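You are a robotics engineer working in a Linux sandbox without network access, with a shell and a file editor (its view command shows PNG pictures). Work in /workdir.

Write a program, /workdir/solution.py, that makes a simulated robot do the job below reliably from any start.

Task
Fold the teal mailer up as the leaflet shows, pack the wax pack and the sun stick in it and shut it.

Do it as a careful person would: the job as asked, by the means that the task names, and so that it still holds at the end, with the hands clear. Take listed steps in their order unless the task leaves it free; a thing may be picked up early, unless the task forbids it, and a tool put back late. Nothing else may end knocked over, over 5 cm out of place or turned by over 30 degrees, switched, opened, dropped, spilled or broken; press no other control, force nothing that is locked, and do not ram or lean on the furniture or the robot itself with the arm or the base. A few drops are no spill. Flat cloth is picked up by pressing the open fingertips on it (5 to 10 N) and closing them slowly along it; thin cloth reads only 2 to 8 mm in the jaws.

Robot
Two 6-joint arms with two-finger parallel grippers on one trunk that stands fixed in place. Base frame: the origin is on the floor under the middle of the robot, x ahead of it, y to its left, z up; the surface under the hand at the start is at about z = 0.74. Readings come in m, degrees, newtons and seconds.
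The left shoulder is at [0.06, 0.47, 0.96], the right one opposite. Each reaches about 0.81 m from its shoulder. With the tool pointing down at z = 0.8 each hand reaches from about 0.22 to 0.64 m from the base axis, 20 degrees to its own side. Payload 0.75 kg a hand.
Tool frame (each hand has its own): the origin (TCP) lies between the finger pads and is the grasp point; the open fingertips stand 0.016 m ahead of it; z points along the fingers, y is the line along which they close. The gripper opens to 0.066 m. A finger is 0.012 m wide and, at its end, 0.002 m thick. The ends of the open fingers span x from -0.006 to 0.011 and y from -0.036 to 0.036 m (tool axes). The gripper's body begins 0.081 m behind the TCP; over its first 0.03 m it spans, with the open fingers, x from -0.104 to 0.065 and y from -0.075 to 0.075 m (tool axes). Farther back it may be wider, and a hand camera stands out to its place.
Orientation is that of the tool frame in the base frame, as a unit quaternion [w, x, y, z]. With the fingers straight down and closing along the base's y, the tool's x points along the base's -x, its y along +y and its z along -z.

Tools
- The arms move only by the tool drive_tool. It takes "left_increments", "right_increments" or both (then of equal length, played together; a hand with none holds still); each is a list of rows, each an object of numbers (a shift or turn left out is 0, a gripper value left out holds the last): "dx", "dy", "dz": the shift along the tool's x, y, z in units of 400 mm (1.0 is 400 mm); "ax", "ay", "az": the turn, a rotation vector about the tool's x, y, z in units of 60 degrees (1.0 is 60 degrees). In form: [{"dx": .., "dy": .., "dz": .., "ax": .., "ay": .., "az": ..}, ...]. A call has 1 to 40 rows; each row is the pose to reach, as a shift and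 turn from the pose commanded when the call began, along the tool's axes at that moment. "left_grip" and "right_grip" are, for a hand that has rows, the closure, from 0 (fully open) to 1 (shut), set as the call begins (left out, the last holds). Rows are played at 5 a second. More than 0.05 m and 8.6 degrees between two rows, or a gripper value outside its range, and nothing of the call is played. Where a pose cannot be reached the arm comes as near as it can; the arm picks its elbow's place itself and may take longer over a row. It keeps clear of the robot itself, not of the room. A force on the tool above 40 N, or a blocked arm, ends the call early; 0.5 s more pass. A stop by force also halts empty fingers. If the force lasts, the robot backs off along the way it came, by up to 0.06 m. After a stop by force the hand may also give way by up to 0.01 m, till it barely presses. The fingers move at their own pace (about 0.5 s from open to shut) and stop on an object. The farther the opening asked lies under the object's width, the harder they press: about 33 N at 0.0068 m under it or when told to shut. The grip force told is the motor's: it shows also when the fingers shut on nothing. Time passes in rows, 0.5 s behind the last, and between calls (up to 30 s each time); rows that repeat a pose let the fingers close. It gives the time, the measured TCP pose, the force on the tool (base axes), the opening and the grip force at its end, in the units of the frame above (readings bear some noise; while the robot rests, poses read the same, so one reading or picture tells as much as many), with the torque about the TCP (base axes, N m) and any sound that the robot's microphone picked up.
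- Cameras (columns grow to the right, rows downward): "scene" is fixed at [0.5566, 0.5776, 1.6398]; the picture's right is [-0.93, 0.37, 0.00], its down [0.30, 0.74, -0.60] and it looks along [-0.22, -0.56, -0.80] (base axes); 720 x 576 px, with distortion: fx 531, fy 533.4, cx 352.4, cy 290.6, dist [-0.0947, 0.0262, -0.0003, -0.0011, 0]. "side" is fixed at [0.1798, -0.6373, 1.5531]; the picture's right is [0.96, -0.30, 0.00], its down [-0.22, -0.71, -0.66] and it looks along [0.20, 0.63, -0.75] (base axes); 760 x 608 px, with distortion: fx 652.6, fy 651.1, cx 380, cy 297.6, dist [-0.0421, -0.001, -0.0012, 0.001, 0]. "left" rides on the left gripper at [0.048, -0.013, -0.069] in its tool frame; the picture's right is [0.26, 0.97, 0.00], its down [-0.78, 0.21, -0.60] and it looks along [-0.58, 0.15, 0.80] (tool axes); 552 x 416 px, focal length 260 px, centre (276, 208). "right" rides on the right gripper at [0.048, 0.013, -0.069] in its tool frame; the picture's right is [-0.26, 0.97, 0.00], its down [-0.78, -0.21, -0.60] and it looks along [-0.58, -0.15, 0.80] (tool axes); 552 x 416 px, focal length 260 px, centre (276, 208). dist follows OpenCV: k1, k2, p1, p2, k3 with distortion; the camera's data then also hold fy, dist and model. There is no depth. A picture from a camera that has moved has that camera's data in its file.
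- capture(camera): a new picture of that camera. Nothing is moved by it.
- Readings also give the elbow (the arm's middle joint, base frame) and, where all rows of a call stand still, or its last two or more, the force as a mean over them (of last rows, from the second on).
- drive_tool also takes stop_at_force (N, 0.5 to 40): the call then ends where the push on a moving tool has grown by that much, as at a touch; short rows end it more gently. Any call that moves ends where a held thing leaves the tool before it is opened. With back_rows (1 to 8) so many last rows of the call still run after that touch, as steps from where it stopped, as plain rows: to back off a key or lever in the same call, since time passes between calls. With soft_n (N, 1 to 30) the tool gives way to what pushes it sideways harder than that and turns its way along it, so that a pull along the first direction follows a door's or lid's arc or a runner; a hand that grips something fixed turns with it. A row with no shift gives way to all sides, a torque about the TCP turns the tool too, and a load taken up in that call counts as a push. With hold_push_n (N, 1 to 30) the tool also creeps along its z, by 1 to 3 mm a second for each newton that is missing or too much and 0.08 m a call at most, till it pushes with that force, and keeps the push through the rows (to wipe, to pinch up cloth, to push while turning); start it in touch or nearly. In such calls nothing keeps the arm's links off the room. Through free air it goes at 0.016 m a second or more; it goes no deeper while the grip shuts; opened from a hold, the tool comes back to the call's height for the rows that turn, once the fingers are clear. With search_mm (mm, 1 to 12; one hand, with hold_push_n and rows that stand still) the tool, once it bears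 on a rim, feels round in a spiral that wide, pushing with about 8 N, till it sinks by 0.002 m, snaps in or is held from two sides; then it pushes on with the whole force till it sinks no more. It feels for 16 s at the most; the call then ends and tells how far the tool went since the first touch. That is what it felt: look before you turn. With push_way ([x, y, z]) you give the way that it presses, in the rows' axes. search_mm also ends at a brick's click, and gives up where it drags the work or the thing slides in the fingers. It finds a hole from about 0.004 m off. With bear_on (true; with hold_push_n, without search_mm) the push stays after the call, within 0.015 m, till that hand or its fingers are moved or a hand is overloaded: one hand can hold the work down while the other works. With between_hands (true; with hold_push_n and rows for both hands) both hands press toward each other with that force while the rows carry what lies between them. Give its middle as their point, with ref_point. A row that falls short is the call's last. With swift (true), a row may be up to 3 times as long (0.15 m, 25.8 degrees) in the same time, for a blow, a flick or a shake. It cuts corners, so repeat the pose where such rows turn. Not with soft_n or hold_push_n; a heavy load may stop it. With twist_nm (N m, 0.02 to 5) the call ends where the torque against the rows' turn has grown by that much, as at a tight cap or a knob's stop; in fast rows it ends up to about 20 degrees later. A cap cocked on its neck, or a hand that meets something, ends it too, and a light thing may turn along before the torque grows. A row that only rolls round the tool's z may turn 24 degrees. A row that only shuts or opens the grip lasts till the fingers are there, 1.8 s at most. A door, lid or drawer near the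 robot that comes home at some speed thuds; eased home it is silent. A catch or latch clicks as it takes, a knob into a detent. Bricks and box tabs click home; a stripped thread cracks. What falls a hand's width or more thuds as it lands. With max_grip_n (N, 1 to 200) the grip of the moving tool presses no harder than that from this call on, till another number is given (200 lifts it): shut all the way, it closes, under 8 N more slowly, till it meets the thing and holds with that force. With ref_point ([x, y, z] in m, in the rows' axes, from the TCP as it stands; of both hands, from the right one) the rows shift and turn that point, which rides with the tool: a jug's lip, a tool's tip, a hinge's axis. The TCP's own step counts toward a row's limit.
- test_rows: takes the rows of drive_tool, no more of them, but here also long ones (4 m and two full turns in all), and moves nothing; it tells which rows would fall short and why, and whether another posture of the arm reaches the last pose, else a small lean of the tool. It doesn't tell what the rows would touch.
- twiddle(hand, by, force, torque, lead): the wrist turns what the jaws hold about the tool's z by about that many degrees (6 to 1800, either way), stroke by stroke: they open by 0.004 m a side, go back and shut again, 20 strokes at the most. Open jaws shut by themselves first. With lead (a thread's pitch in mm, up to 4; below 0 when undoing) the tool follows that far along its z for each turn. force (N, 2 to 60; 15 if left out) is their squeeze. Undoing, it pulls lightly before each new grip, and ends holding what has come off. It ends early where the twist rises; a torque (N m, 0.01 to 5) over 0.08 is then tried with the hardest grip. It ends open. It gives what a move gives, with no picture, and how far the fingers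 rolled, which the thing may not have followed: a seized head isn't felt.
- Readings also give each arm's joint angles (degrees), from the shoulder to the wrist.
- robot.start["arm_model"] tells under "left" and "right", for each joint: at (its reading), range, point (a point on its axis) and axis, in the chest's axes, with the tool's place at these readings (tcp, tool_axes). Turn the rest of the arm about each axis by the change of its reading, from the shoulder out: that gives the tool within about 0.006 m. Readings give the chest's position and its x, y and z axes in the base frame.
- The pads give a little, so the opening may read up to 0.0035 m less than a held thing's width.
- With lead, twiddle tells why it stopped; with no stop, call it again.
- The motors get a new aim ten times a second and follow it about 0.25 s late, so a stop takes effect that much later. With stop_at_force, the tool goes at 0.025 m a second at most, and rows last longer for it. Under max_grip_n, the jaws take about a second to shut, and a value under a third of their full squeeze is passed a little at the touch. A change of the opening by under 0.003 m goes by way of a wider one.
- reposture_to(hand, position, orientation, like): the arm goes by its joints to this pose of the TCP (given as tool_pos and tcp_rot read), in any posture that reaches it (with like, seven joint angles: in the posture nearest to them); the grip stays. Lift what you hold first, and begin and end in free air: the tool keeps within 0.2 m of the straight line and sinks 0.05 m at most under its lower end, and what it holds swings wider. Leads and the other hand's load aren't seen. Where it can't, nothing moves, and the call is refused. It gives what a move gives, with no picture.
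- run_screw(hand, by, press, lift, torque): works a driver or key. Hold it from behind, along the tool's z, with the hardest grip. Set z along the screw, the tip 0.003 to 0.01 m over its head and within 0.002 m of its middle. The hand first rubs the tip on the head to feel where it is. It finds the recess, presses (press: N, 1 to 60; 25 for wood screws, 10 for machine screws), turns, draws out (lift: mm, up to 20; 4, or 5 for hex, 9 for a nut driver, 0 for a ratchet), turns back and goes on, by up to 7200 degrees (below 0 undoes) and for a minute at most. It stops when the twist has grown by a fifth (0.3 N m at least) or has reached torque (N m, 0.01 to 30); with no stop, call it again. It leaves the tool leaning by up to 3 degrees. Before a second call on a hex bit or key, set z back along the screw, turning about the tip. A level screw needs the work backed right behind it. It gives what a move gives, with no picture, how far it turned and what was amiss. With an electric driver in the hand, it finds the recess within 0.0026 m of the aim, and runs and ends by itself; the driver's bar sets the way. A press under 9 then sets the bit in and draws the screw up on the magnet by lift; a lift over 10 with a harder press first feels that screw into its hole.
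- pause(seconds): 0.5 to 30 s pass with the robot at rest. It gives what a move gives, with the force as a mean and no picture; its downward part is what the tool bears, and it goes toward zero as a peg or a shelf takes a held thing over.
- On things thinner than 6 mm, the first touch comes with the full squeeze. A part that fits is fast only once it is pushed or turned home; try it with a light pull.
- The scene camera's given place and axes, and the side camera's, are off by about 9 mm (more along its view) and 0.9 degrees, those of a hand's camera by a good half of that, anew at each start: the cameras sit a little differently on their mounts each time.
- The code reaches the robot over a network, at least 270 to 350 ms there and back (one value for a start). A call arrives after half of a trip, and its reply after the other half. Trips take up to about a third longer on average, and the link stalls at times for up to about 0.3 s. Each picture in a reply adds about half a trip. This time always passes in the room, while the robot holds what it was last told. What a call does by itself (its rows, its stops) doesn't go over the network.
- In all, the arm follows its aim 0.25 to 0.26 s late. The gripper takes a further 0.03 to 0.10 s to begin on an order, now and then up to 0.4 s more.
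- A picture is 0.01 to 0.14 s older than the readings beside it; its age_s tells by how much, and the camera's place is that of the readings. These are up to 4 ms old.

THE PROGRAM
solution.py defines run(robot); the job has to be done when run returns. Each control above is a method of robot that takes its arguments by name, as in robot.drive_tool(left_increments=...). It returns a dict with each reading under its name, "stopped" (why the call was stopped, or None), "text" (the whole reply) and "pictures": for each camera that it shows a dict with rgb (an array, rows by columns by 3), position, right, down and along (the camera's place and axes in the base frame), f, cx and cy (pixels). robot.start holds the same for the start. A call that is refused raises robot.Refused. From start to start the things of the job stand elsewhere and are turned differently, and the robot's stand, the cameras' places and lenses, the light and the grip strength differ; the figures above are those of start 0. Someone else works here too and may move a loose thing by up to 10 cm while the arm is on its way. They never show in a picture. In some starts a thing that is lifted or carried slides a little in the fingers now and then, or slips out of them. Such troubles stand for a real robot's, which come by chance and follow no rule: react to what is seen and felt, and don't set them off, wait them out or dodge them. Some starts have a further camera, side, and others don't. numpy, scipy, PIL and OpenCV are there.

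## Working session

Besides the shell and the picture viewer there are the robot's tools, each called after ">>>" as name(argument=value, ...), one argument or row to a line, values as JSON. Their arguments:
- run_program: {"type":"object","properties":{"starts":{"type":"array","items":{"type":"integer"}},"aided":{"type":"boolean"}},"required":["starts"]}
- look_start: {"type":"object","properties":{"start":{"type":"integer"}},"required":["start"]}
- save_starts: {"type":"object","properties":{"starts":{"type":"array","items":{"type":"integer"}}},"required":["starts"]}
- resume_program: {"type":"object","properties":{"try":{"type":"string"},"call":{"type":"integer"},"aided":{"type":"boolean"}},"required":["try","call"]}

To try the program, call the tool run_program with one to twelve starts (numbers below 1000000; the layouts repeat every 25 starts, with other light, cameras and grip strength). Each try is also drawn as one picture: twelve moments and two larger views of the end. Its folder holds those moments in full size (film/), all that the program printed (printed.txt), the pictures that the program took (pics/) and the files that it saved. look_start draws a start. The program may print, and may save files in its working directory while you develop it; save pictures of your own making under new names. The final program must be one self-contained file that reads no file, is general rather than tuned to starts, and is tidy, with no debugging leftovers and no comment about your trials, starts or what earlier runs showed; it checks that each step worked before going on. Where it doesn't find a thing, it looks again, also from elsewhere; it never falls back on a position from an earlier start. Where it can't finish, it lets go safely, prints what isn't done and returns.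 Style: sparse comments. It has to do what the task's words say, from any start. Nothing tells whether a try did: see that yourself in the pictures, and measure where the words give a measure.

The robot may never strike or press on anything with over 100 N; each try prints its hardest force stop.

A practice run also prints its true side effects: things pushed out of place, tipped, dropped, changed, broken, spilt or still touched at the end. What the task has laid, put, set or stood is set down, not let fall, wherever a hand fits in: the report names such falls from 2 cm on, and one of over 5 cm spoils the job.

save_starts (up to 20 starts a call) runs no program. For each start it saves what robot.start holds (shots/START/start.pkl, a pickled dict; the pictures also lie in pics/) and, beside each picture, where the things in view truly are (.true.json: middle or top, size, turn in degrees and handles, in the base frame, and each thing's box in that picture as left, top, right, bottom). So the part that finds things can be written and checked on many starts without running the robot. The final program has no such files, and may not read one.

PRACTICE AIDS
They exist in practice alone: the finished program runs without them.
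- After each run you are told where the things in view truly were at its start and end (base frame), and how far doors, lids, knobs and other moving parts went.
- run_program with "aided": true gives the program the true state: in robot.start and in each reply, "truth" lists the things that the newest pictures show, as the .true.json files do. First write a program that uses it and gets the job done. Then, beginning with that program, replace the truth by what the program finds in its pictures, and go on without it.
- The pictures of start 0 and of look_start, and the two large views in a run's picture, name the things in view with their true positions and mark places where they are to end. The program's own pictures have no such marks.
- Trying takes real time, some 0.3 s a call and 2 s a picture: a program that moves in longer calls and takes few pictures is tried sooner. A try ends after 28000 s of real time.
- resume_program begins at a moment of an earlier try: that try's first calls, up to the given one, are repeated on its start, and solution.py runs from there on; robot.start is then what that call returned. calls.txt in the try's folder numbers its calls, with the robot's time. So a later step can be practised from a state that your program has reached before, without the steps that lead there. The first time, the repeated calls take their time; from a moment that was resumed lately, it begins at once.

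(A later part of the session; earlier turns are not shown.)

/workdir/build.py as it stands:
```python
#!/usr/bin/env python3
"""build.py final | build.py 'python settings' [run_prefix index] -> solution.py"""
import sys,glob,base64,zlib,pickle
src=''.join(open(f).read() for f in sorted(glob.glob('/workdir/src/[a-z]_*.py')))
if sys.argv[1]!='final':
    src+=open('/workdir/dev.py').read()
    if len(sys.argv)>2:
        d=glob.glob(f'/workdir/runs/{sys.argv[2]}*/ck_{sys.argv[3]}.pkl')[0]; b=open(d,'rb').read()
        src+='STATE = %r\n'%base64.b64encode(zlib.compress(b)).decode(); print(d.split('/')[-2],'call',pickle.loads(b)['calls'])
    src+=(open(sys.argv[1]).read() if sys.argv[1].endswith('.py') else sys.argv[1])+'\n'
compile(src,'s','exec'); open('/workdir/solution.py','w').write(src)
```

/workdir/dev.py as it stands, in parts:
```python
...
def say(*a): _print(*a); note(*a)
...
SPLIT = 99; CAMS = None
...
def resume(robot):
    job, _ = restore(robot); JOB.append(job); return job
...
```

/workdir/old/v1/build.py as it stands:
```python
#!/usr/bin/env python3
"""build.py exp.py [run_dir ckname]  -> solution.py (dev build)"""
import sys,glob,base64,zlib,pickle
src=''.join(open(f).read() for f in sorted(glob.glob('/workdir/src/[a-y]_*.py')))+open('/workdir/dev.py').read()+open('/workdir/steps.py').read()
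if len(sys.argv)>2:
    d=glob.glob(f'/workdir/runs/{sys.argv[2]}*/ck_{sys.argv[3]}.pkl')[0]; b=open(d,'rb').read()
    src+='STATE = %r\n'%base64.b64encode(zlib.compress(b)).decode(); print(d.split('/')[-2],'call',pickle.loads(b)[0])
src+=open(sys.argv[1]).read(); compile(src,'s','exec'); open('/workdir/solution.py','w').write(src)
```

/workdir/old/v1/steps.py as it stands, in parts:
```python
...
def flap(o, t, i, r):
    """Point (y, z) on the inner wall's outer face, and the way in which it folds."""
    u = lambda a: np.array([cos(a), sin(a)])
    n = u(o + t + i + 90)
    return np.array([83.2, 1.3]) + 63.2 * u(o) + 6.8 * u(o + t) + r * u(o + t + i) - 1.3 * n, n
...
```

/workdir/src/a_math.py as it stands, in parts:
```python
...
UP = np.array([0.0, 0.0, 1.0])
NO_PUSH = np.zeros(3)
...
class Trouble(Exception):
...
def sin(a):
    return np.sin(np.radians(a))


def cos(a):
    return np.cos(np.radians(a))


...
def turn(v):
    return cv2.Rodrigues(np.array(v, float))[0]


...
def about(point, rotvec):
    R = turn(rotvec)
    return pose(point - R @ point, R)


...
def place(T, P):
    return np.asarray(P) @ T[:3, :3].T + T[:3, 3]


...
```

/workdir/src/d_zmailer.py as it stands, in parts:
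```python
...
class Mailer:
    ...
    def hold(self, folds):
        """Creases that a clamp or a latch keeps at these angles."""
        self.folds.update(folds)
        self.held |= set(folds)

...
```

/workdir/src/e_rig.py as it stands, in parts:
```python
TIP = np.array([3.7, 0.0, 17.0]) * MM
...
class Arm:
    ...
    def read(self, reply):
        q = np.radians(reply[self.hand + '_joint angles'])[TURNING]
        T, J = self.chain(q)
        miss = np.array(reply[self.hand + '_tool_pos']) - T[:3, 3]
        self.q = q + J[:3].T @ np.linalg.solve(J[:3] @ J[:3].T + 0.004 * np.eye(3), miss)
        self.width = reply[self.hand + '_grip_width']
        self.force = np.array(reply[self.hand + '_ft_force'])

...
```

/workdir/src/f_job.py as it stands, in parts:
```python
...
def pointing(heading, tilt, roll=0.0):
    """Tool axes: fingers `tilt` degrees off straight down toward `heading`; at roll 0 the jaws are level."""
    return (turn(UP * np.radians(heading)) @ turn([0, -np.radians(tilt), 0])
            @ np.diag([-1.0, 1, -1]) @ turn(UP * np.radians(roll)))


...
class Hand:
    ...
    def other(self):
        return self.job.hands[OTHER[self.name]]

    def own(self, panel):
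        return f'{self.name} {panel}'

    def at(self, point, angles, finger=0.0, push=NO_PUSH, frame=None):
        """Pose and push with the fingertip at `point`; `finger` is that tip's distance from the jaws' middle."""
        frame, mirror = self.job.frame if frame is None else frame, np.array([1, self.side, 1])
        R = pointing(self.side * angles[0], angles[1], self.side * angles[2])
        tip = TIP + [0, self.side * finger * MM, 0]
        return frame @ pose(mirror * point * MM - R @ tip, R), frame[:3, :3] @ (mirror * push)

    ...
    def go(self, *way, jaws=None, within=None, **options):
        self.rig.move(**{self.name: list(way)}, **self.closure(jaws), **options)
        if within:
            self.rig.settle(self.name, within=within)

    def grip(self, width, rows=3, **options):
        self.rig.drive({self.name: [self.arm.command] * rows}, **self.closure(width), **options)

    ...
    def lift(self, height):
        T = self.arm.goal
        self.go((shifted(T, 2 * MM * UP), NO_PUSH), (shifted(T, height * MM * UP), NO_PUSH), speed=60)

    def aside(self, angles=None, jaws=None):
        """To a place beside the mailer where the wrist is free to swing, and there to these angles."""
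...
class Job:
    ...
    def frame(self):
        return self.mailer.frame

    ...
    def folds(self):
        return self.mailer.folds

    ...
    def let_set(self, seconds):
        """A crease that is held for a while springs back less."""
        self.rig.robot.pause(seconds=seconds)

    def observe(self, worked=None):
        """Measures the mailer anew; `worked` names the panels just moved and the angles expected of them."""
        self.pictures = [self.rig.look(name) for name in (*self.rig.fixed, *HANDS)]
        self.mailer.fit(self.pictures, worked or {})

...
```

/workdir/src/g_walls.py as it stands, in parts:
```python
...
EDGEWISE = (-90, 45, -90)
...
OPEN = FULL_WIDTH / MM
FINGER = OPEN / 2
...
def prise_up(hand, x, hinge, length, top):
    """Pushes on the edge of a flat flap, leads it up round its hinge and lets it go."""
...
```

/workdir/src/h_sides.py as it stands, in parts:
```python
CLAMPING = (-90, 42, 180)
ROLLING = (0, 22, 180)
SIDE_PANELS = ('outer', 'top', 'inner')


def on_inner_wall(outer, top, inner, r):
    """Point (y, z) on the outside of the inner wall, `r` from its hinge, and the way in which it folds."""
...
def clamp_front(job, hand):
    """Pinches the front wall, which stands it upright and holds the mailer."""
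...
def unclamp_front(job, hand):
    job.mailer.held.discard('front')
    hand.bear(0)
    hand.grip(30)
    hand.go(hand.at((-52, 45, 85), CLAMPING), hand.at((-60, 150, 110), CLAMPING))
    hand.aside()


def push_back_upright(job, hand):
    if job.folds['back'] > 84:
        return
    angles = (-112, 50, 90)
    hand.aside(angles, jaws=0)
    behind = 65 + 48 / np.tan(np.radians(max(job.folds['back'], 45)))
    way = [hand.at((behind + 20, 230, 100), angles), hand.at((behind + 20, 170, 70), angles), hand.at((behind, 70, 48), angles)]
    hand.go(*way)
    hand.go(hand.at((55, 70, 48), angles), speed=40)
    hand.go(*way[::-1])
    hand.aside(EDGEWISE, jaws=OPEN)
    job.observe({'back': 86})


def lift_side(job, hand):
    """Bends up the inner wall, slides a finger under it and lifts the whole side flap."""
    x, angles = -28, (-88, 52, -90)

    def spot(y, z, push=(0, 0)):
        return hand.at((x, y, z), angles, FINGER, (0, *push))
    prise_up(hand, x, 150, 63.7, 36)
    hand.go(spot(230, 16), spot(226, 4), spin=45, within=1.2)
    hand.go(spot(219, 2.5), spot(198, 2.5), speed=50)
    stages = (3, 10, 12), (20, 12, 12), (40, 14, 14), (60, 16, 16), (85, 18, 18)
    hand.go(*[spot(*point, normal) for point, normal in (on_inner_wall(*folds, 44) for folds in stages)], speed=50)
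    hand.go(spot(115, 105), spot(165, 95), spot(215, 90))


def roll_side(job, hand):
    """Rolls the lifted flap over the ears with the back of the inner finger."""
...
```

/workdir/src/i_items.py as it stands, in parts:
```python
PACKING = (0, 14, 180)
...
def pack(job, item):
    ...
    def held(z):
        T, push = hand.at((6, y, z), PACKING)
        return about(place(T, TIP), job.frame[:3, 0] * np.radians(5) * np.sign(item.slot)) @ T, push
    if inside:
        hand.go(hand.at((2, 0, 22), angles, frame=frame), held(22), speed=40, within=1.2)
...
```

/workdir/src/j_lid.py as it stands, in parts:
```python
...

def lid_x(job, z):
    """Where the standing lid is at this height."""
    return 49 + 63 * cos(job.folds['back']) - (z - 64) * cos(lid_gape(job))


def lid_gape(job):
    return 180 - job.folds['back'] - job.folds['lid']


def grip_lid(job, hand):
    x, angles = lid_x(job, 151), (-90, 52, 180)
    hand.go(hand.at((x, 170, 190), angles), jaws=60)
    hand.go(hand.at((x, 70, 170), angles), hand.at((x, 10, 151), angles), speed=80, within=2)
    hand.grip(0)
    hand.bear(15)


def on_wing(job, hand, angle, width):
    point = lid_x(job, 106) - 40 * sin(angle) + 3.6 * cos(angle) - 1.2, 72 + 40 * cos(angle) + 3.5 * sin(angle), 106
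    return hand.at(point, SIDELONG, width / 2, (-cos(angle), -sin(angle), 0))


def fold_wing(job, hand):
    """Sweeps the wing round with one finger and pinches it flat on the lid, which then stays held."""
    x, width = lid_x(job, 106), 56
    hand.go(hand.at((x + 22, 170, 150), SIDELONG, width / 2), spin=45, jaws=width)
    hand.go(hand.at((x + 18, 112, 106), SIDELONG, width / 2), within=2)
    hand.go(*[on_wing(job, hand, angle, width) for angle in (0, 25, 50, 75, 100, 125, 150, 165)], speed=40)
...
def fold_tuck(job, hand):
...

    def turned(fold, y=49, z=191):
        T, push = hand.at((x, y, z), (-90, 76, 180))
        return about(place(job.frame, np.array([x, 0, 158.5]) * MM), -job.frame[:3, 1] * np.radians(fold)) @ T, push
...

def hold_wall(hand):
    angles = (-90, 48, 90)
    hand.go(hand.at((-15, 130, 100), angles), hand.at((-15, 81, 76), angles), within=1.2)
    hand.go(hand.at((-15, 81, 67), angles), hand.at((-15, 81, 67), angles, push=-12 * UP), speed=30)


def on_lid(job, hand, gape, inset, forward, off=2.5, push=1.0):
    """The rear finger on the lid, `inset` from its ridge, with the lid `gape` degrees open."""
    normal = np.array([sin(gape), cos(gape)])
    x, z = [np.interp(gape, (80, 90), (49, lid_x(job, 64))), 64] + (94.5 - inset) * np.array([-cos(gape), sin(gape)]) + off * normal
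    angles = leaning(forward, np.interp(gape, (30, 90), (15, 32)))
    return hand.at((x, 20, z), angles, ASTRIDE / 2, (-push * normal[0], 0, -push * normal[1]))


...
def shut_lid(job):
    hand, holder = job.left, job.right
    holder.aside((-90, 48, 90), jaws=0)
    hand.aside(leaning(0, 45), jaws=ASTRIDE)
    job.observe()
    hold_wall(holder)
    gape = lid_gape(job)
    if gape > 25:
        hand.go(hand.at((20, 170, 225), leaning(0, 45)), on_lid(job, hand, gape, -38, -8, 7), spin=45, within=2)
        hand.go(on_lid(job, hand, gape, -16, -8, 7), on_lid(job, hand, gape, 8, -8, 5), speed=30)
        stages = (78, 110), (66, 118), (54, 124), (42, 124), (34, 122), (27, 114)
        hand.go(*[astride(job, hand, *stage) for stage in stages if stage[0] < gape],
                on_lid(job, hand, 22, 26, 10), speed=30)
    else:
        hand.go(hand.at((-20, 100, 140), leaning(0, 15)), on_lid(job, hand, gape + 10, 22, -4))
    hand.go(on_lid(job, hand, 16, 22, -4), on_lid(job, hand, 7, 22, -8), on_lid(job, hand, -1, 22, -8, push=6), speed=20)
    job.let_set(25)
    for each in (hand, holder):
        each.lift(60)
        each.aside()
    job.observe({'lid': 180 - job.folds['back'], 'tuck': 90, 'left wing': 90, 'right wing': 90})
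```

View /workdir/tmp/m.png

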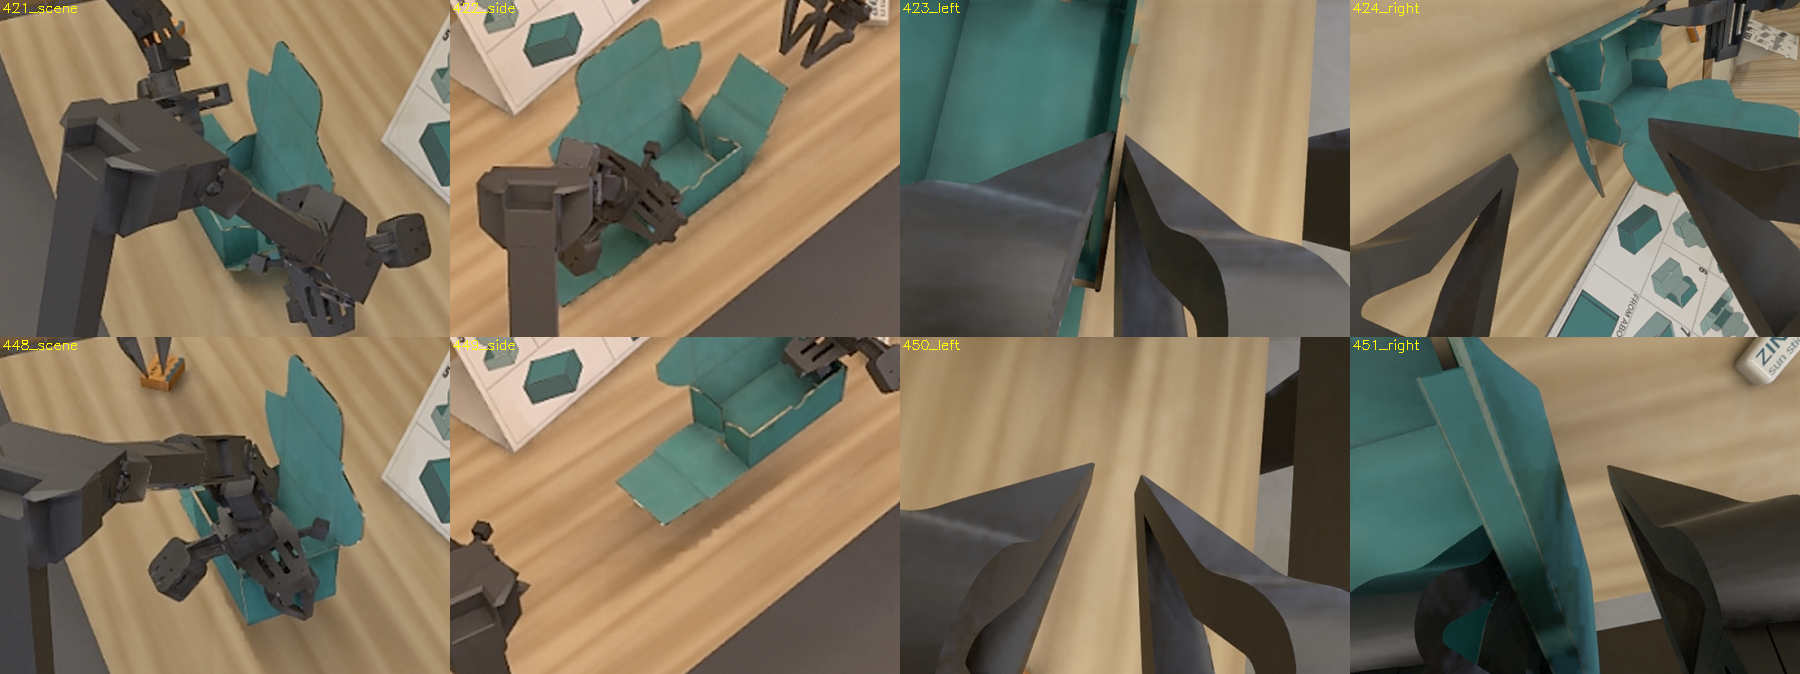

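```bash
cd /workdir; python3 -c "
import cv2,numpy as np
a=[cv2.imread(f'runs/058_start17/pics/{n}.png') for n in ('451_right','460_right')]
im=np.hstack([cv2.resize(np.uint8(255*(x/255.)**0.5),None,fx=1.5,fy=1.5,interpolation=cv2.INTER_CUBIC) for x in a if x is not None]); cv2.imwrite('tmp/m.png',im)"; grep -n "\[40[0-9]\]" runs/058_start17/full.txt | cut -c1-300; ls runs/058_start17/pics | grep png | tail -22 | tr '\n' ' '
```

```text
56:   [400] STOP latch_side:1381 stopped in row 5 (right hand): the force on the tool passed its limit at 40 N (the readings are from after the stop); the commanded pose is now the me
57:[400] folding the right side: a move was stopped: stopped in row 5 (right hand): the force on the tool passed its limit at 40 N (the readings are from after the stop); the commanded pose is now the measured one
423_left.png 424_right.png 448_scene.png 449_side.png 450_left.png 451_right.png 456_scene.png 457_side.png 458_left.png 459_right.png 465_scene.png 466_side.png 467_left.png 468_right.png 471_scene.png 472_side.png 473_left.png 474_right.png 483_scene.png 484_side.png 485_left.png 486_right.png [ WARN:0@0.015] global loadsave.cpp:275 findDecoder imread_('runs/058_start17/pics/460_right.png'): can't open/read file: check file path/integrity
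```

View /workdir/tmp/m.png

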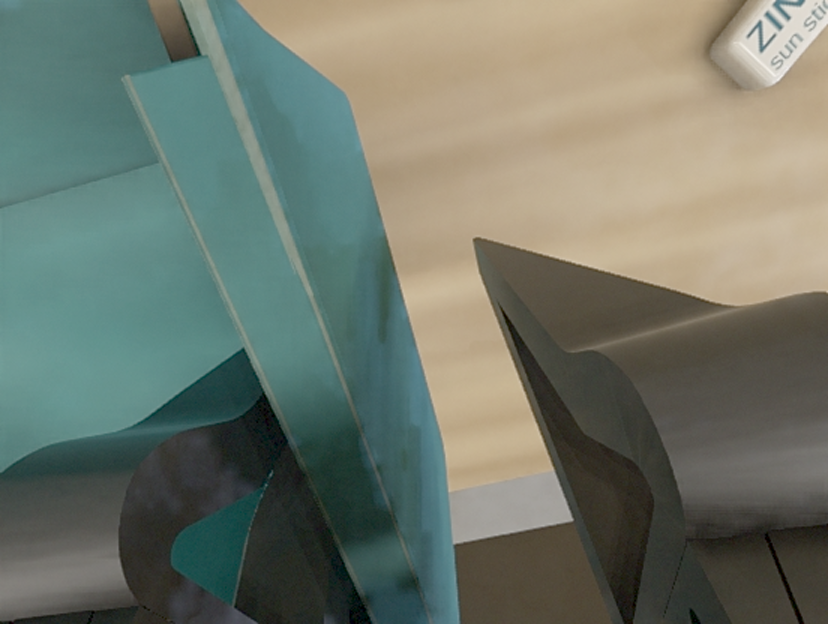

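```bash
cd /workdir; cat > x2.py <<'EOF'
WATCH=["v1"]; CAMS=["scene","side"]; SPLIT=1
def v1(job, hand):
    angles = (0, 17, 180)
    def inner(y, z, w): return hand.at((6, y, z), angles, w / 2)
    hand.go(inner(56, 34, 32), speed=25, jaws=32)
    hand.go(inner(63, 32, 24), speed=15, jaws=24, max_grip_n=10)
    hand.go(inner(70, 27, 16), speed=15, jaws=16)
    hand.go(inner(75.5, 20, 9), speed=15, jaws=0, hold=3)
    hand.go(inner(75.5, 14, 9), speed=15)
    hand.go(inner(75.5, 8, 9), speed=15)
def run(robot):
    job = resume(robot); hand = job.right
    roll_side(job, hand); v1(job, hand)
    say(job.rig.clicks)
EOF
./build.py x2.py 058_start17 roll_sider; ./build.py x2.py 058_start31 roll_sider;  ./build.py x2.py 058_start17 roll_sider
```

```text
058_start17 call 387
058_start31 call 403
058_start17 call 387
```

>>> resume_program(
  try="058_start17",
  call=387,
  aided=true,
)

```text
start 17: the program ran to its end; ended at 866 s after 23 calls; force stops 0; side effects: guest mailer front is still touched; guest mailer right side is still touched; guest mailer right inner is still touched; picture: runs/059_start17/film.png
truly, at the start (base frame, m): teal mailer middle [0.505, -0.022, 0.741], turned 98.0 degrees; wax pack middle [0.457, 0.368, 0.75], turned 24.0 degrees; teal mailer inside top [0.501, -0.023, 0.743], turned 98.0 degrees; sun stick middle [0.339, -0.35, 0.749], turned -66.0 degrees; teal mailer right inner wall middle [0.481, 0.16, 0.741], turned to -0.0 degrees (shut 90.0, open 0.0); teal mailer right wall top middle [0.485, 0.126, 0.741], turned to -0.0 degrees (shut 90.0, open 0.0); teal mailer right back ear middle [0.413, 0.068, 0.741], turned to 0.0 degrees (shut 90.0, open 0.0); teal mailer right lid wing middle [0.335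, 0.051, 0.741], turned to 0.0 degrees (shut 90.0, open 0.0); teal mailer right outer wall middle [0.49, 0.092, 0.741], turned to -0.0 degrees (shut 90.0, open 0.0); teal mailer left lid wing middle [0.36, -0.137, 0.741], turned to 0.0 degrees (shut 90.0, open 0.0); teal mailer tuck flap middle [0.272, -0.053, 0.741], turned to -0.0 degrees (shut 90.0, open 0.0); teal mailer right front ear middle [0.57, 0.089, 0.741], turned to -0.0 degrees (shut 90.0, open 0.0); teal mailer lid middle [0.347, -0.043, 0.741], turned to -0.0 degrees (shut 90.0, open 0.0); teal mailer left back ear middle [0.44, -0.133, 0.741], turned to 0.0 degrees (shut 90.0, open 0.0); teal mailer back wall middle [0.425, -0.033, 0.741], turned to -0.0 degrees (shut 90.0, open 0.0); teal mailer left outer wall middle [0.52, -0.136, 0.741], turned to -0.0 degrees (shut 90.0, open 0.0)
truly, at the end (base frame, m): teal mailer middle [0.398, 0.005, 0.741], turned -91.0 degrees; wax pack middle [0.436, 0.436, 0.75], turned 50.0 degrees; teal mailer inside top [0.402, 0.005, 0.743], turned -91.0 degrees; sun stick middle [0.438, -0.435, 0.749], turned -49.0 degrees; teal mailer right inner wall middle [0.397, -0.064, 0.776], turned to 88.7 degrees (shut 90.0, open 0.0); teal mailer right outer wall middle [0.397, -0.078, 0.773], turned to 90.4 degrees (shut 90.0, open 0.0); teal mailer right wall top middle [0.397, -0.074, 0.805], turned to 78.8 degrees (shut 90.0, open 0.0); teal mailer right back ear middle [0.43, -0.074, 0.774], turned to 93.3 degrees (shut 90.0, open 0.0); teal mailer right front ear middle [0.367, -0.074, 0.773], turned to 91.1 degrees (shut 90.0, open 0.0); teal mailer front wall middle [0.346, 0.006, 0.772], turned to 84.6 degrees (shut 90.0, open 0.0); teal mailer left front ear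 middle [0.369, 0.083, 0.773], turned to 96.4 degrees (shut 90.0, open 0.0); teal mailer back wall middle [0.452, 0.005, 0.773], turned to 81.0 degrees (shut 90.0, open 0.0); teal mailer left back ear middle [0.432, 0.08, 0.774], turned to 102.5 degrees (shut 90.0, open 0.0); teal mailer right lid wing middle [0.463, -0.091, 0.85], turned to -1.1 degrees (shut 90.0, open 0.0); teal mailer left outer wall middle [0.4, 0.12, 0.742], turned to 0.7 degrees (shut 90.0, open 0.0); teal mailer lid middle [0.464, 0.004, 0.851], turned to 0.3 degrees (shut 90.0, open 0.0)
truly, parts that move: teal mailer right inner wall turns from 90 (shut) to 0 (open) degrees: -0 at the start, -0 to 88.7 on the way, 88.7 at the end; teal mailer right wall top turns from 90 (shut) to 0 (open) degrees: -0 at the start, -0 to 84.1 on the way, 78.8 at the end; teal mailer right back ear turns from 90 (shut) to 0 (open) degrees: 0 at the start, -28.4 to 169.6 on the way, 93.3 at the end; teal mailer right lid wing turns from 90 (shut) to 0 (open) degrees: 0 at the start, -1.2 to 3 on the way, -1.1 at the end; teal mailer right outer wall turns from 90 (shut) to 0 (open) degrees: -0 at the start, -0.2 to 90.8 on the way, 90.4 at the end; teal mailer left lid wing turns from 90 (shut) to 0 (open) degrees: 0 at the start, 0 to 2.1 on the way, 0.7 at the end; teal mailer tuck flap turns from 90 (shut) to 0 (open) degrees: -0 at the start, -0 to 0.4 on the way, 0.3 at the end; teal mailer right front ear turns from 90 (shut) to 0 (open) degrees: -0 at the start, -20.4 to 159.8 on the way, 91.1 at the end
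0
```

```bash
cd /workdir; cat runs/059*/full.txt | cut -c1-200
```

```text
     [392] v1:1839 r tip [ 1.  68.9 31.9] miss [-5.  -3.1 -2.1] f [-7.  7.  3.] w 32.4 ri=63 rt=83 ro=90 rfe=95 rbe=93 F=88 lfe=96 B=81 lbe=102 | 399 6 0/0
   [395] STOP v1:1840 stopped in row 2 (right hand): the held thing left the tool; the commanded pose is now the measured one
     [396] v1:1840 r tip [ 4.1 75.  28.7] miss [-1.9 -0.  -3.3] f [ 2. -6. -5.] w 24.8 ri=77 rfe=90 rbe=89 | 398 5 -1/0
     [399] v1:1841 r tip [ 4.8 76.8 27.8] miss [-1.2 -1.2  0.8] f [-1. -4.  8.] w 18.1 ri=86 | 398 5 -1/0
     [402] v1:1842 r tip [ 5.6 76.1 26.2] miss [-0.4 -3.9  6.2] f [-2. -2. 12.] w 17.7 rt=79 rbe=93 F=85 | 398 5 -1/0
     [405] v1:1843 r tip [ 6.3 76.1 25.5] miss [ 0.3 -3.9 11.5] f [-5.  1. 16.] w 17.6  | 398 5 -1/0
     [408] v1:1844 r tip [ 7.8 75.9 20.1] miss [ 1.8 -4.1 12.1] f [-6.  6. 17.] w 18.9 ri=89 | 398 5 -1/0
0
```

```bash
cd /workdir; cat > x2.py <<'EOF'
WATCH=["v1"]; CAMS=["scene"]; SPLIT=1
def v1(job, hand):
    angles = (0, 17, 180)
    def inner(y, z, w): return hand.at((6, y, z), angles, w / 2)
    def rocked(angle, z, push=0):
        T, push = hand.at((6, 80, z), angles, push=-push * UP)
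        return about(place(T, TIP), job.frame[:3, 0] * np.radians(hand.side * angle)) @ T, push
    hand.go(inner(51, 10, 36), speed=25)
    hand.go(inner(59, 10, 28), speed=15, jaws=28, max_grip_n=12)
    hand.go(rocked(-8, 16), speed=8, jaws=0, hold=3)
    hand.go(rocked(0, 16), rocked(6, 16, 3), rocked(12, 16, 6), speed=15)
def run(robot):
    job = resume(robot); hand = job.right
    roll_side(job, hand); v1(job, hand)
    say(job.rig.clicks)
EOF
./build.py x2.py 058_start17 roll_sider
```

```text
058_start17 call 387
```

>>> resume_program(
  try="058_start17",
  call=387,
  aided=true,
)

```text
start 17: the program ran to its end; ended at 864 s after 16 calls; force stops 0; side effects: guest mailer front is still touched; guest mailer right side is still touched; guest mailer right inner is still touched; picture: runs/060_start17/film.png
truly, at the start (base frame, m): teal mailer middle [0.505, -0.022, 0.741], turned 98.0 degrees; wax pack middle [0.457, 0.368, 0.75], turned 24.0 degrees; teal mailer inside top [0.501, -0.023, 0.743], turned 98.0 degrees; sun stick middle [0.339, -0.35, 0.749], turned -66.0 degrees; teal mailer right inner wall middle [0.481, 0.16, 0.741], turned to -0.0 degrees (shut 90.0, open 0.0); teal mailer right wall top middle [0.485, 0.126, 0.741], turned to -0.0 degrees (shut 90.0, open 0.0); teal mailer right back ear middle [0.413, 0.068, 0.741], turned to 0.0 degrees (shut 90.0, open 0.0); teal mailer right lid wing middle [0.335, 0.051, 0.741], turned to 0.0 degrees (shut 90.0, open 0.0); teal mailer right outer wall middle [0.49, 0.092, 0.741], turned to -0.0 degrees (shut 90.0, open 0.0); teal mailer left lid wing middle [0.36, -0.137, 0.741], turned to 0.0 degrees (shut 90.0, open 0.0); teal mailer tuck flap middle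 [0.272, -0.053, 0.741], turned to -0.0 degrees (shut 90.0, open 0.0); teal mailer right front ear middle [0.57, 0.089, 0.741], turned to -0.0 degrees (shut 90.0, open 0.0); teal mailer lid middle [0.347, -0.043, 0.741], turned to -0.0 degrees (shut 90.0, open 0.0); teal mailer left back ear middle [0.44, -0.133, 0.741], turned to 0.0 degrees (shut 90.0, open 0.0); teal mailer back wall middle [0.425, -0.033, 0.741], turned to -0.0 degrees (shut 90.0, open 0.0); teal mailer left outer wall middle [0.52, -0.136, 0.741], turned to -0.0 degrees (shut 90.0, open 0.0)
truly, at the end (base frame, m): teal mailer middle [0.399, 0.005, 0.743], turned -90.0 degrees; wax pack middle [0.436, 0.436, 0.75], turned 50.0 degrees; teal mailer inside top [0.402, 0.005, 0.744], turned -90.0 degrees; sun stick middle [0.438, -0.435, 0.749], turned -49.0 degrees; teal mailer right outer wall middle [0.398, -0.078, 0.775], turned to 90.4 degrees (shut 90.0, open 0.0); teal mailer right inner wall middle [0.398, -0.072, 0.777], turned to 103.2 degrees (shut 90.0, open 0.0); teal mailer right front ear middle [0.37, -0.075, 0.772], turned to 90.0 degrees (shut 90.0, open 0.0); teal mailer right back ear middle [0.431, -0.075, 0.777], turned to 90.1 degrees (shut 90.0, open 0.0); teal mailer right wall top middle [0.397, -0.075, 0.807], turned to 77.0 degrees (shut 90.0, open 0.0); teal mailer front wall middle [0.348, 0.004, 0.773], turned to 89.2 degrees (shut 90.0, open 0.0); teal mailer left front ear middle [0.369, 0.082, 0.772], turned to 96.4 degrees (shut 90.0, open 0.0); teal mailer left back ear middle [0.43, 0.08, 0.776], turned to 102.5 degrees (shut 90.0, open 0.0); teal mailer back wall middle [0.452, 0.005, 0.776], turned to 81.1 degrees (shut 90.0, open 0.0); teal mailer left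 outer wall middle [0.398, 0.12, 0.743], turned to 0.6 degrees (shut 90.0, open 0.0); teal mailer right lid wing middle [0.463, -0.09, 0.853], turned to -1.1 degrees (shut 90.0, open 0.0); teal mailer lid middle [0.462, 0.005, 0.854], turned to 0.3 degrees (shut 90.0, open 0.0)
truly, parts that move: teal mailer right inner wall turns from 90 (shut) to 0 (open) degrees: -0 at the start, -0 to 110.4 on the way, 103.2 at the end; teal mailer right wall top turns from 90 (shut) to 0 (open) degrees: -0 at the start, -0 to 84.3 on the way, 77 at the end; teal mailer right back ear turns from 90 (shut) to 0 (open) degrees: 0 at the start, 0 to 101.1 on the way, 90.1 at the end; teal mailer right lid wing turns from 90 (shut) to 0 (open) degrees: 0 at the start, -1.1 to 0 on the way, -1.1 at the end; teal mailer right outer wall turns from 90 (shut) to 0 (open) degrees: -0 at the start, -0 to 90.9 on the way, 90.4 at the end; teal mailer left lid wing turns from 90 (shut) to 0 (open) degrees: 0 at the start, 0 to 0.7 on the way, 0.7 at the end; teal mailer tuck flap turns from 90 (shut) to 0 (open) degrees: -0 at the start, -0 to -0 on the way, -0 at the end; teal mailer right front ear turns from 90 (shut) to 0 (open) degrees: -0 at the start, -0 to 105.9 on the way, 90 at the end
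0
```

```bash
cd /workdir; cat runs/060*/full.txt | cut -c1-200
```

```text
     [392] v1:1842 r tip [ 4.7 67.5 10.5] miss [-1.3 -1.5  0.5] f [-7.  7.  5.] w 35.5 ri=72 ro=90 rfe=94 rbe=92 rt=84 F=88 lfe=96 B=81 lbe=102 | 399 6 0/0
     [394] v1:1843 r tip [ 7.1 72.6  7.2] miss [ 1.1 -0.4 -2.8] f [  5. -11.  -5.] w 25.4 ri=80 | 399 6 0/0
     [396] v1:1844 r tip [ 3.4 80.6  8.3] miss [-2.6  0.6 -7.7] f [  7. -12.  -5.] w 10.7 ri=110 rfe=90 rt=69 | 397 4 -1/0
     [398] v1:1845 r tip [ 2.3 82.8  9.7] miss [-3.7  2.8 -6.3] f [-6. 10.  2.] w 8.7 ri=107 rt=74 | 397 3 -1/2
     [400] v1:1845 r tip [ 2.9 83.3  9.4] miss [-3.1  3.3 -6.6] f [-6. 10.  5.] w 9.7  | 397 3 -1/2
     [402] v1:1845 r tip [ 5.9 84.7  8.6] miss [-0.1  4.7 -7.4] f [-3.  9.  4.] w 14.8 ri=103 rt=77 | 399 5 0/2
0
```

```bash
cd /workdir; python3 - <<'EOF'
import re
p='src/f_job.py'; s=open(p).read()
s=s.replace('''    def at(self, point, angles, finger=0.0, push=NO_PUSH, frame=None):
        """Pose and push with the fingertip at `point`; `finger` is that tip's distance from the jaws' middle."""
        frame, mirror = self.job.frame if frame is None else frame, np.array([1, self.side, 1])
        R = pointing(self.side * angles[0], angles[1], self.side * angles[2])
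''','''    def at(self, point, angles, finger=0.0, push=NO_PUSH, frame=None, inward=0.0, back=0.0):
        """Pose and push with the fingertip at `point`; `finger` is that tip's distance from the jaws' middle.

        `inward` and `back` lean the tool further, about the fingertip.
        """
        frame, mirror = self.job.frame if frame is None else frame, np.array([1, self.side, 1])
        R = turn(np.radians([self.side * inward, back, 0])) @ pointing(self.side * angles[0], angles[1], self.side * angles[2])
''')
open(p,'w').write(s)
p='src/h_sides.py'; s=open(p).read()
a=s.index('def push_back_upright'); b=s.index('def lift_side')
s=s[:a]+'''def lid_gape(job):
    return 180 - job.folds['back'] - job.folds['lid']


def lid_x(job, z):
    """Where the standing lid is at this height."""
    return 49 + 63 * cos(job.folds['back']) - (z - 64) / np.tan(np.radians(lid_gape(job)))


def stand_back_wall(job, hand):
    """Takes the lid by its foot and sets the wall upright, the lid leaning back out of the side flaps' way."""
    def spot(x, y, z):
        return hand.at((x, y, z), (-90, 55, 180), back=7)
    way = (150, 190), (95, 150), (58, 80)
    hand.go(*[spot(lid_x(job, min(z + 20, 160)), y, z) for y, z in way], jaws=60, spin=45)
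    hand.go(spot(52.5, 58, 80), speed=30, jaws=12, within=1.2)
    hand.grip(0, rows=12)
    hand.grip(40)
    hand.go(*[spot(52.5 + (z - 80) * sin(7), y, z) for y, z in way[1::-1]])


'''+s[b:]
open(p,'w').write(s)
p='src/j_lid.py'; s=open(p).read()
a=s.index('def lid_x'); b=s.index('def grip_lid')
s=s[:a]+s[b:]
open(p,'w').write(s)
EOF
cat > x2.py <<'EOF'
WATCH=["v1", "stand_back_wall"]; CAMS=["scene"]; SPLIT=1
def v1(job, hand):
    angles = (0, 17, 180)
    def inner(y, z, w): return hand.at((6, y, z), angles, w / 2)
    def rocked(angle, z, push=0): return hand.at((6, 80, z), angles, push=-push * UP, inward=angle)
    hand.go(inner(51, 10, 36), speed=25)
    hand.go(inner(59, 12, 28), speed=15, jaws=28, max_grip_n=12)
    hand.go(rocked(-5, 18), speed=8, jaws=0, hold=3)
    hand.go(rocked(0, 16), rocked(5, 14, 5), rocked(9, 12, 10), speed=15)
def run(robot):
    job = resume(robot); hand = job.right
    hand.aside(CLAMPING); stand_back_wall(job, hand); hand.aside(ROLLING); job.observe({'back': 89})
    roll_side(job, hand); v1(job, hand)
    say(job.rig.clicks)
EOF
./build.py x2.py 058_start17 roll_sider
```

```text
058_start17 call 387
```

>>> resume_program(
  try="058_start17",
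  call=387,
  aided=true,
)

```text
start 17: the program ran to its end; ended at 910 s after 40 calls; force stops 0; side effects: guest mailer front is still touched; guest mailer right side is still touched; guest mailer right inner is still touched; picture: runs/061_start17/film.png
truly, at the start (base frame, m): teal mailer middle [0.505, -0.022, 0.741], turned 98.0 degrees; wax pack middle [0.457, 0.368, 0.75], turned 24.0 degrees; teal mailer inside top [0.501, -0.023, 0.743], turned 98.0 degrees; sun stick middle [0.339, -0.35, 0.749], turned -66.0 degrees; teal mailer right inner wall middle [0.481, 0.16, 0.741], turned to -0.0 degrees (shut 90.0, open 0.0); teal mailer right wall top middle [0.485, 0.126, 0.741], turned to -0.0 degrees (shut 90.0, open 0.0); teal mailer right back ear middle [0.413, 0.068, 0.741], turned to 0.0 degrees (shut 90.0, open 0.0); teal mailer right lid wing middle [0.335, 0.051, 0.741], turned to 0.0 degrees (shut 90.0, open 0.0); teal mailer right outer wall middle [0.49, 0.092, 0.741], turned to -0.0 degrees (shut 90.0, open 0.0); teal mailer left lid wing middle [0.36, -0.137, 0.741], turned to 0.0 degrees (shut 90.0, open 0.0); teal mailer tuck flap middle [0.272, -0.053, 0.741], turned to -0.0 degrees (shut 90.0, open 0.0); teal mailer right front ear middle [0.57, 0.089, 0.741], turned to -0.0 degrees (shut 90.0, open 0.0); teal mailer lid middle [0.347, -0.043, 0.741], turned to -0.0 degrees (shut 90.0, open 0.0); teal mailer left back ear middle [0.44, -0.133, 0.741], turned to 0.0 degrees (shut 90.0, open 0.0); teal mailer back wall middle [0.425, -0.033, 0.741], turned to -0.0 degrees (shut 90.0, open 0.0); teal mailer left outer wall middle [0.52, -0.136, 0.741], turned to -0.0 degrees (shut 90.0, open 0.0)
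truly, at the end (base frame, m): teal mailer middle [0.397, 0.003, 0.741], turned -92.0 degrees; wax pack middle [0.436, 0.436, 0.75], turned 50.0 degrees; teal mailer inside top [0.401, 0.003, 0.743], turned -92.0 degrees; sun stick middle [0.438, -0.435, 0.749], turned -49.0 degrees; teal mailer right outer wall middle [0.395, -0.08, 0.773], turned to 90.4 degrees (shut 90.0, open 0.0); teal mailer right inner wall middle [0.395, -0.074, 0.775], turned to 100.5 degrees (shut 90.0, open 0.0); teal mailer right front ear middle [0.366, -0.076, 0.773], turned to 90.0 degrees (shut 90.0, open 0.0); teal mailer right back ear middle [0.425, -0.078, 0.773], turned to 90.0 degrees (shut 90.0, open 0.0); teal mailer right wall top middle [0.395, -0.076, 0.805], turned to 79.8 degrees (shut 90.0, open 0.0); teal mailer front wall middle [0.347, 0.004, 0.773], turned to 87.0 degrees (shut 90.0, open 0.0); teal mailer left front ear middle [0.37, 0.081, 0.773], turned to 96.3 degrees (shut 90.0, open 0.0); teal mailer left back ear middle [0.429, 0.077, 0.773], turned to 102.5 degrees (shut 90.0, open 0.0); teal mailer back wall middle [0.448, 0.001, 0.773], turned to 86.8 degrees (shut 90.0, open 0.0); teal mailer right lid wing middle [0.451, -0.094, 0.851], turned to -0.2 degrees (shut 90.0, open 0.0); teal mailer left outer wall middle [0.401, 0.118, 0.742], turned to 0.7 degrees (shut 90.0, open 0.0); teal mailer lid middle [0.454, 0.001, 0.852], turned to -1.2 degrees (shut 90.0, open 0.0)
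truly, parts that move: teal mailer right inner wall turns from 90 (shut) to 0 (open) degrees: -0 at the start, -0 to 109.5 on the way, 100.5 at the end; teal mailer right wall top turns from 90 (shut) to 0 (open) degrees: -0 at the start, -0 to 98.6 on the way, 79.8 at the end; teal mailer right back ear turns from 90 (shut) to 0 (open) degrees: 0 at the start, 0 to 101.1 on the way, 90 at the end; teal mailer right lid wing turns from 90 (shut) to 0 (open) degrees: 0 at the start, -1.1 to 0 on the way, -0.2 at the end; teal mailer right outer wall turns from 90 (shut) to 0 (open) degrees: -0 at the start, -0 to 90.7 on the way, 90.4 at the end; teal mailer left lid wing turns from 90 (shut) to 0 (open) degrees: 0 at the start, 0 to 0.7 on the way, 0.7 at the end; teal mailer tuck flap turns from 90 (shut) to 0 (open) degrees: -0 at the start, -0 to 0.3 on the way, 0.3 at the end; teal mailer right front ear turns from 90 (shut) to 0 (open) degrees: -0 at the start, -0 to 100.6 on the way, 90 at the end
1
```

```bash
cd /workdir; cat runs/061*/full.txt | cut -c1-200
```

```text
     [390] stand_back_wall:1334 r tip [ 76.3 148.9 186.1] miss [-1.5 -1.1 -3.9] f [-9.  3.  0.] w 59.2 F=88 lfe=96 lbe=102 B=80 rfe=95 ri=6 rbe=101 | 398 6 0/0
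     [392] stand_back_wall:1334 r tip [ 75.5  92.4 146.5] miss [-2.3 -2.6 -3.5] f [-8.  3.  2.] w 59.2 rt=5 | 398 6 0/0
     [394] stand_back_wall:1334 r tip [64.8 55.9 77.1] miss [-2.  -2.1 -2.9] f [-7.  5.  4.] w 59.2 ro=43 | 398 5 0/0
     [398] stand_back_wall:1335 r tip [52.5 58.3 79.9] miss [-0.   0.3 -0.1] f [ 7. -5. -6.] w 12.1 B=84 | 398 5 0/0
     [402] stand_back_wall:1338 r tip [ 61.2  95.6 144.9] miss [ 0.2  0.6 -5.1] f [ 8. -5. -4.] w 40.1  | 398 5 0/0
     [404] stand_back_wall:1338 r tip [ 66.5 151.4 186.1] miss [ 0.6  1.4 -3.9] f [ 8. -3. -3.] w 40.1  | 398 5 0/0
[411] run:1847  | 398 5 -1  || err 0.3 -3.2 0.4 
     [416] v1:1841 r tip [ 4.9 66.9  9.9] miss [-1.1 -2.1 -0.1] f [-7.  6.  4.] w 36.5 ri=57 ro=90 rbe=93 rt=98 | 398 5 -1/0
     [418] v1:1842 r tip [ 4.4 70.   9. ] miss [-1.6 -3.  -3. ] f [  5. -11.  -6.] w 28.7 ri=64 rfe=89 rbe=89 | 398 4 -1/0
     [420] v1:1843 r tip [ 2.5 79.2 10.2] miss [-3.5 -0.8 -7.8] f [  5. -13.  -2.] w 9.0 ri=110 rt=71 | 397 3 -2/0
     [422] v1:1844 r tip [ 1.7 80.7 12.4] miss [-4.3  0.7 -3.6] f [-6.  9.  3.] w 8.9 ri=106 rt=75 | 397 2 -2/3
     [424] v1:1844 r tip [ 3.1 80.9  9.3] miss [-2.9  0.9 -4.7] f [-6.  8.  7.] w 9.4 ri=101 rt=80 | 397 3 -2/0
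   [426] HEARD v1:1844 click
     [426] v1:1844 r tip [ 3.6 82.   8.8] miss [-2.4  2.  -3.2] f [-7. 12. 15.] w 11.9  | 397 3 -2/0
1
```

```bash
cd /workdir; python3 - <<'EOF'
p='src/h_sides.py'; s=open(p).read()
a=s.index('def stand_back_wall'); 
s=s[:a]+'''def stand_back_wall(job, hand):
    """Takes the lid by its foot and sets the wall upright, the lid leaning back out of the side flaps' way."""
    def spot(x, y, z):
        return hand.at((x, y, z), UPRIGHTING, back=7)
    way = (150, 190), (95, 150), (58, 80)
    hand.aside(CLAMPING, jaws=60)
    hand.go(*[spot(lid_x(job, min(z + 20, 160)), y, z) for y, z in way], spin=45)
    hand.go(spot(51, 58, 80), speed=30, jaws=12, within=1.2)
    hand.grip(0, rows=18)
    hand.grip(40)
    hand.go(*[spot(51 + (z - 80) * sin(7), y, z) for y, z in way[1::-1]])


def free_edge_height(job, hand):
    return on_inner_wall(*[job.folds[hand.own(panel)] for panel in SIDE_PANELS], 60)[0][1]


def lift_side(job, hand):
    """Bends up the inner wall, slides a finger under it and lifts the whole side flap."""
    x, angles = -28, (-88, 52, -90)

    def spot(y, z, push=(0, 0)):
        return hand.at((x, y, z), angles, FINGER, (0, *push))
    for _ in range(3):
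        prise_up(hand, x, 150, 63.7, 36)
        job.observe({hand.own('top'): 4, hand.own('inner'): 6})
        if free_edge_height(job, hand) > 5:
            break
    else:
        raise Trouble('the side flap stayed flat')
    hand.go(spot(230, 16), spot(226, 4), spin=45, within=1.2)
    hand.go(spot(219, 2.5), spot(198, 2.5), speed=50)
    stages = (3, 10, 12), (20, 12, 12), (40, 14, 14), (60, 16, 16), (85, 18, 18)
    hand.go(*[spot(*point, normal) for point, normal in (on_inner_wall(*folds, 44) for folds in stages)], speed=50)
    hand.go(spot(115, 105), spot(165, 95), spot(215, 90))


def inner_finger(hand, width, y, z, push=(0, 0)):
    return hand.at((-2, y, z), ROLLING, width / 2, (0, *push))


def roll_side(job, hand):
    """Rolls the lifted flap over the ears with the back of the inner finger."""
    spot = partial(inner_finger, hand, 36)
    folds = [job.folds[hand.own(panel)] for panel in SIDE_PANELS]
    y, z = max(on_inner_wall(*folds, r)[0][0] for r in (0, 62)), on_inner_wall(*folds, 15)[0][1]
    hand.go(hand.at((-22, y + 85, z + 30), ROLLING), spot(y + 35, z), jaws=36)

    def pressing(outer, top, inner, r, force=2):
        point, normal = on_inner_wall(outer, top, inner, r)
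        return spot(*point, force * normal)
    hand.go(pressing(65, 15, 15, 18), pressing(90, 25, 15, 16), pressing(90, 52, 15, 14), pressing(90, 78, 15, 13),
            pressing(90, 95, 18, 13, force=4), speed=25)
    job.let_set(5)
    hand.go(pressing(90, 90, 35, 24), spot(55, 34, (0, -2)), speed=30)


def roll_again(job, hand):
    """Draws a flap that has sprung back, but stayed curled, into the mailer."""
    spot = partial(inner_finger, hand, OPEN)
    y = 48 + 63 * cos(job.folds[hand.own('outer')])
    hand.go(spot(170, 110), spot(y, 105), jaws=OPEN)
    hand.go(spot(y, 56), spot(55, 36), speed=25)


def latch_side(job, hand):
    """Pinches the doubled wall at its foot and rocks it: up over the floor go the tabs, then down into their slots."""
    angles, clicks = (0, 17, 180), job.rig.clicks

    def rocked(angle, z, push=0):
        return hand.at((6, 80, z), angles, push=-push * UP, inward=angle)
    hand.go(hand.at((6, 51, 10), angles, 18), speed=25, jaws=36)
    hand.go(hand.at((6, 59, 12), angles, 14), speed=15, jaws=28, max_grip_n=13)
    hand.go(rocked(-5, 17), speed=8, jaws=0, hold=3)
    for angle in (9, 11, 11):
        hand.go(rocked(3, 12, 6), rocked(angle, 11, 10), speed=15, hold=2)
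        if job.rig.clicks > clicks:
            break
        hand.go(rocked(-5, 15), speed=15)
    hand.go(rocked(0, 12), jaws=40, max_grip_n=200, hold=1)
    hand.go(rocked(0, 40), hand.at((6, 80, 100), ROLLING), hand.at((-30, 190, 120), ROLLING), speed=80)


def press_on_side(hand):
    hand.go(hand.at((-15, 130, 100), LEANING_IN), hand.at((-15, 81, 76), LEANING_IN), within=1.2)
    hand.go(hand.at((-15, 81, 67), LEANING_IN), hand.at((-15, 81, 67), LEANING_IN, push=-12 * UP), speed=30, hold=2)


def side_is_up(job, hand):
    return hand.own('inner') in job.mailer.held and job.folds[hand.own('outer')] > 80


def fold_side(job, hand):
    outer, top, inner = map(hand.own, SIDE_PANELS)
    hand.aside(EDGEWISE, jaws=OPEN)
    hand.other.aside(CLAMPING, jaws=33)
    job.observe()
    clamp_front(job, hand.other)
    if job.folds['back'] < 85 or lid_x(job, 125) < 48:
        stand_back_wall(job, hand)
        hand.aside(EDGEWISE, jaws=OPEN)
        job.observe({'back': 88, 'lid': -3})
    if job.folds[outer] < 25:
        lift_side(job, hand)
        job.observe({outer: 44, top: 9, inner: 9})
    if job.folds[outer] < 25:
        raise Trouble('the side flap stayed down')
    clicks = job.rig.clicks
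    hand.aside(ROLLING)
    (roll_again if job.folds[top] + job.folds[inner] > 60 else roll_side)(job, hand)
    latch_side(job, hand)
    hand.aside(LEANING_IN, jaws=0)
    latched = {top: 84, inner: 96, hand.own('front ear'): 90, hand.own('back ear'): 90}
    if job.rig.clicks > clicks:
        job.mailer.hold(latched)
    job.observe({outer: 90, top: 84, inner: 96})
    if job.folds[outer] > 84:
        press_on_side(hand)
        hand.lift(40)
        hand.aside()
        job.mailer.hold(latched)
        job.observe()
    unclamp_front(job, hand.other)


'''
s=s.replace("ROLLING = (0, 22, 180)\n","ROLLING = (0, 22, 180)\nUPRIGHTING = (-90, 55, 180)\nLEANING_IN = (-90, 48, 90)\n")
open(p,'w').write(s)
p='src/j_lid.py'; s=open(p).read()
a=s.index('def hold_wall'); b=s.index('def on_lid')
s=s[:a]+s[b:]
s=s.replace('hold_wall(holder)','press_on_side(holder)').replace("holder.aside((-90, 48, 90), jaws=0)","holder.aside(LEANING_IN, jaws=0)")
s=s.replace('''    def turned(fold, y=49, z=191):''','''    def turned(fold, y=49, z=191):''')
open(p,'w').write(s)
p='src/i_items.py'; s=open(p).read()
s=s.replace('''        T, push = hand.at((6, y, z), PACKING)
        return about(place(T, TIP), job.frame[:3, 0] * np.radians(5) * np.sign(item.slot)) @ T, push
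''','''        return hand.at((6, y, z), PACKING, inward=5 * np.sign(y))
''')
open(p,'w').write(s)
EOF
cat > x2.py <<'EOF'
WATCH=["roll_again", "latch_side", "press_on_side"]; CAMS=["scene"]; SPLIT=2
def run(robot):
    job = resume(robot); hand = job.right; angles = (0, 17, 180)
    stand_back_wall(job, hand); hand.aside(ROLLING); job.observe({'back': 89})
    roll_side(job, hand)
    hand.go(hand.at((6, 54, 14), angles, 16), speed=25, jaws=32); job.let_set(8)
    hand.go(hand.at((6, 50, 100), angles, 33), speed=40, jaws=66); hand.go(hand.at((-30, 190, 120), ROLLING)); hand.aside()
    job.observe({'right outer': 90, 'right top': 84, 'right inner': 96})
    roll_again(job, hand); latch_side(job, hand); hand.aside(LEANING_IN, jaws=0); job.observe({'right outer': 90, 'right top': 84, 'right inner': 96})
    press_on_side(hand); hand.lift(40); job.observe()
    say(job.rig.clicks)
EOF
./build.py x2.py 058_start17 roll_sider
```

```text
058_start17 call 387
```

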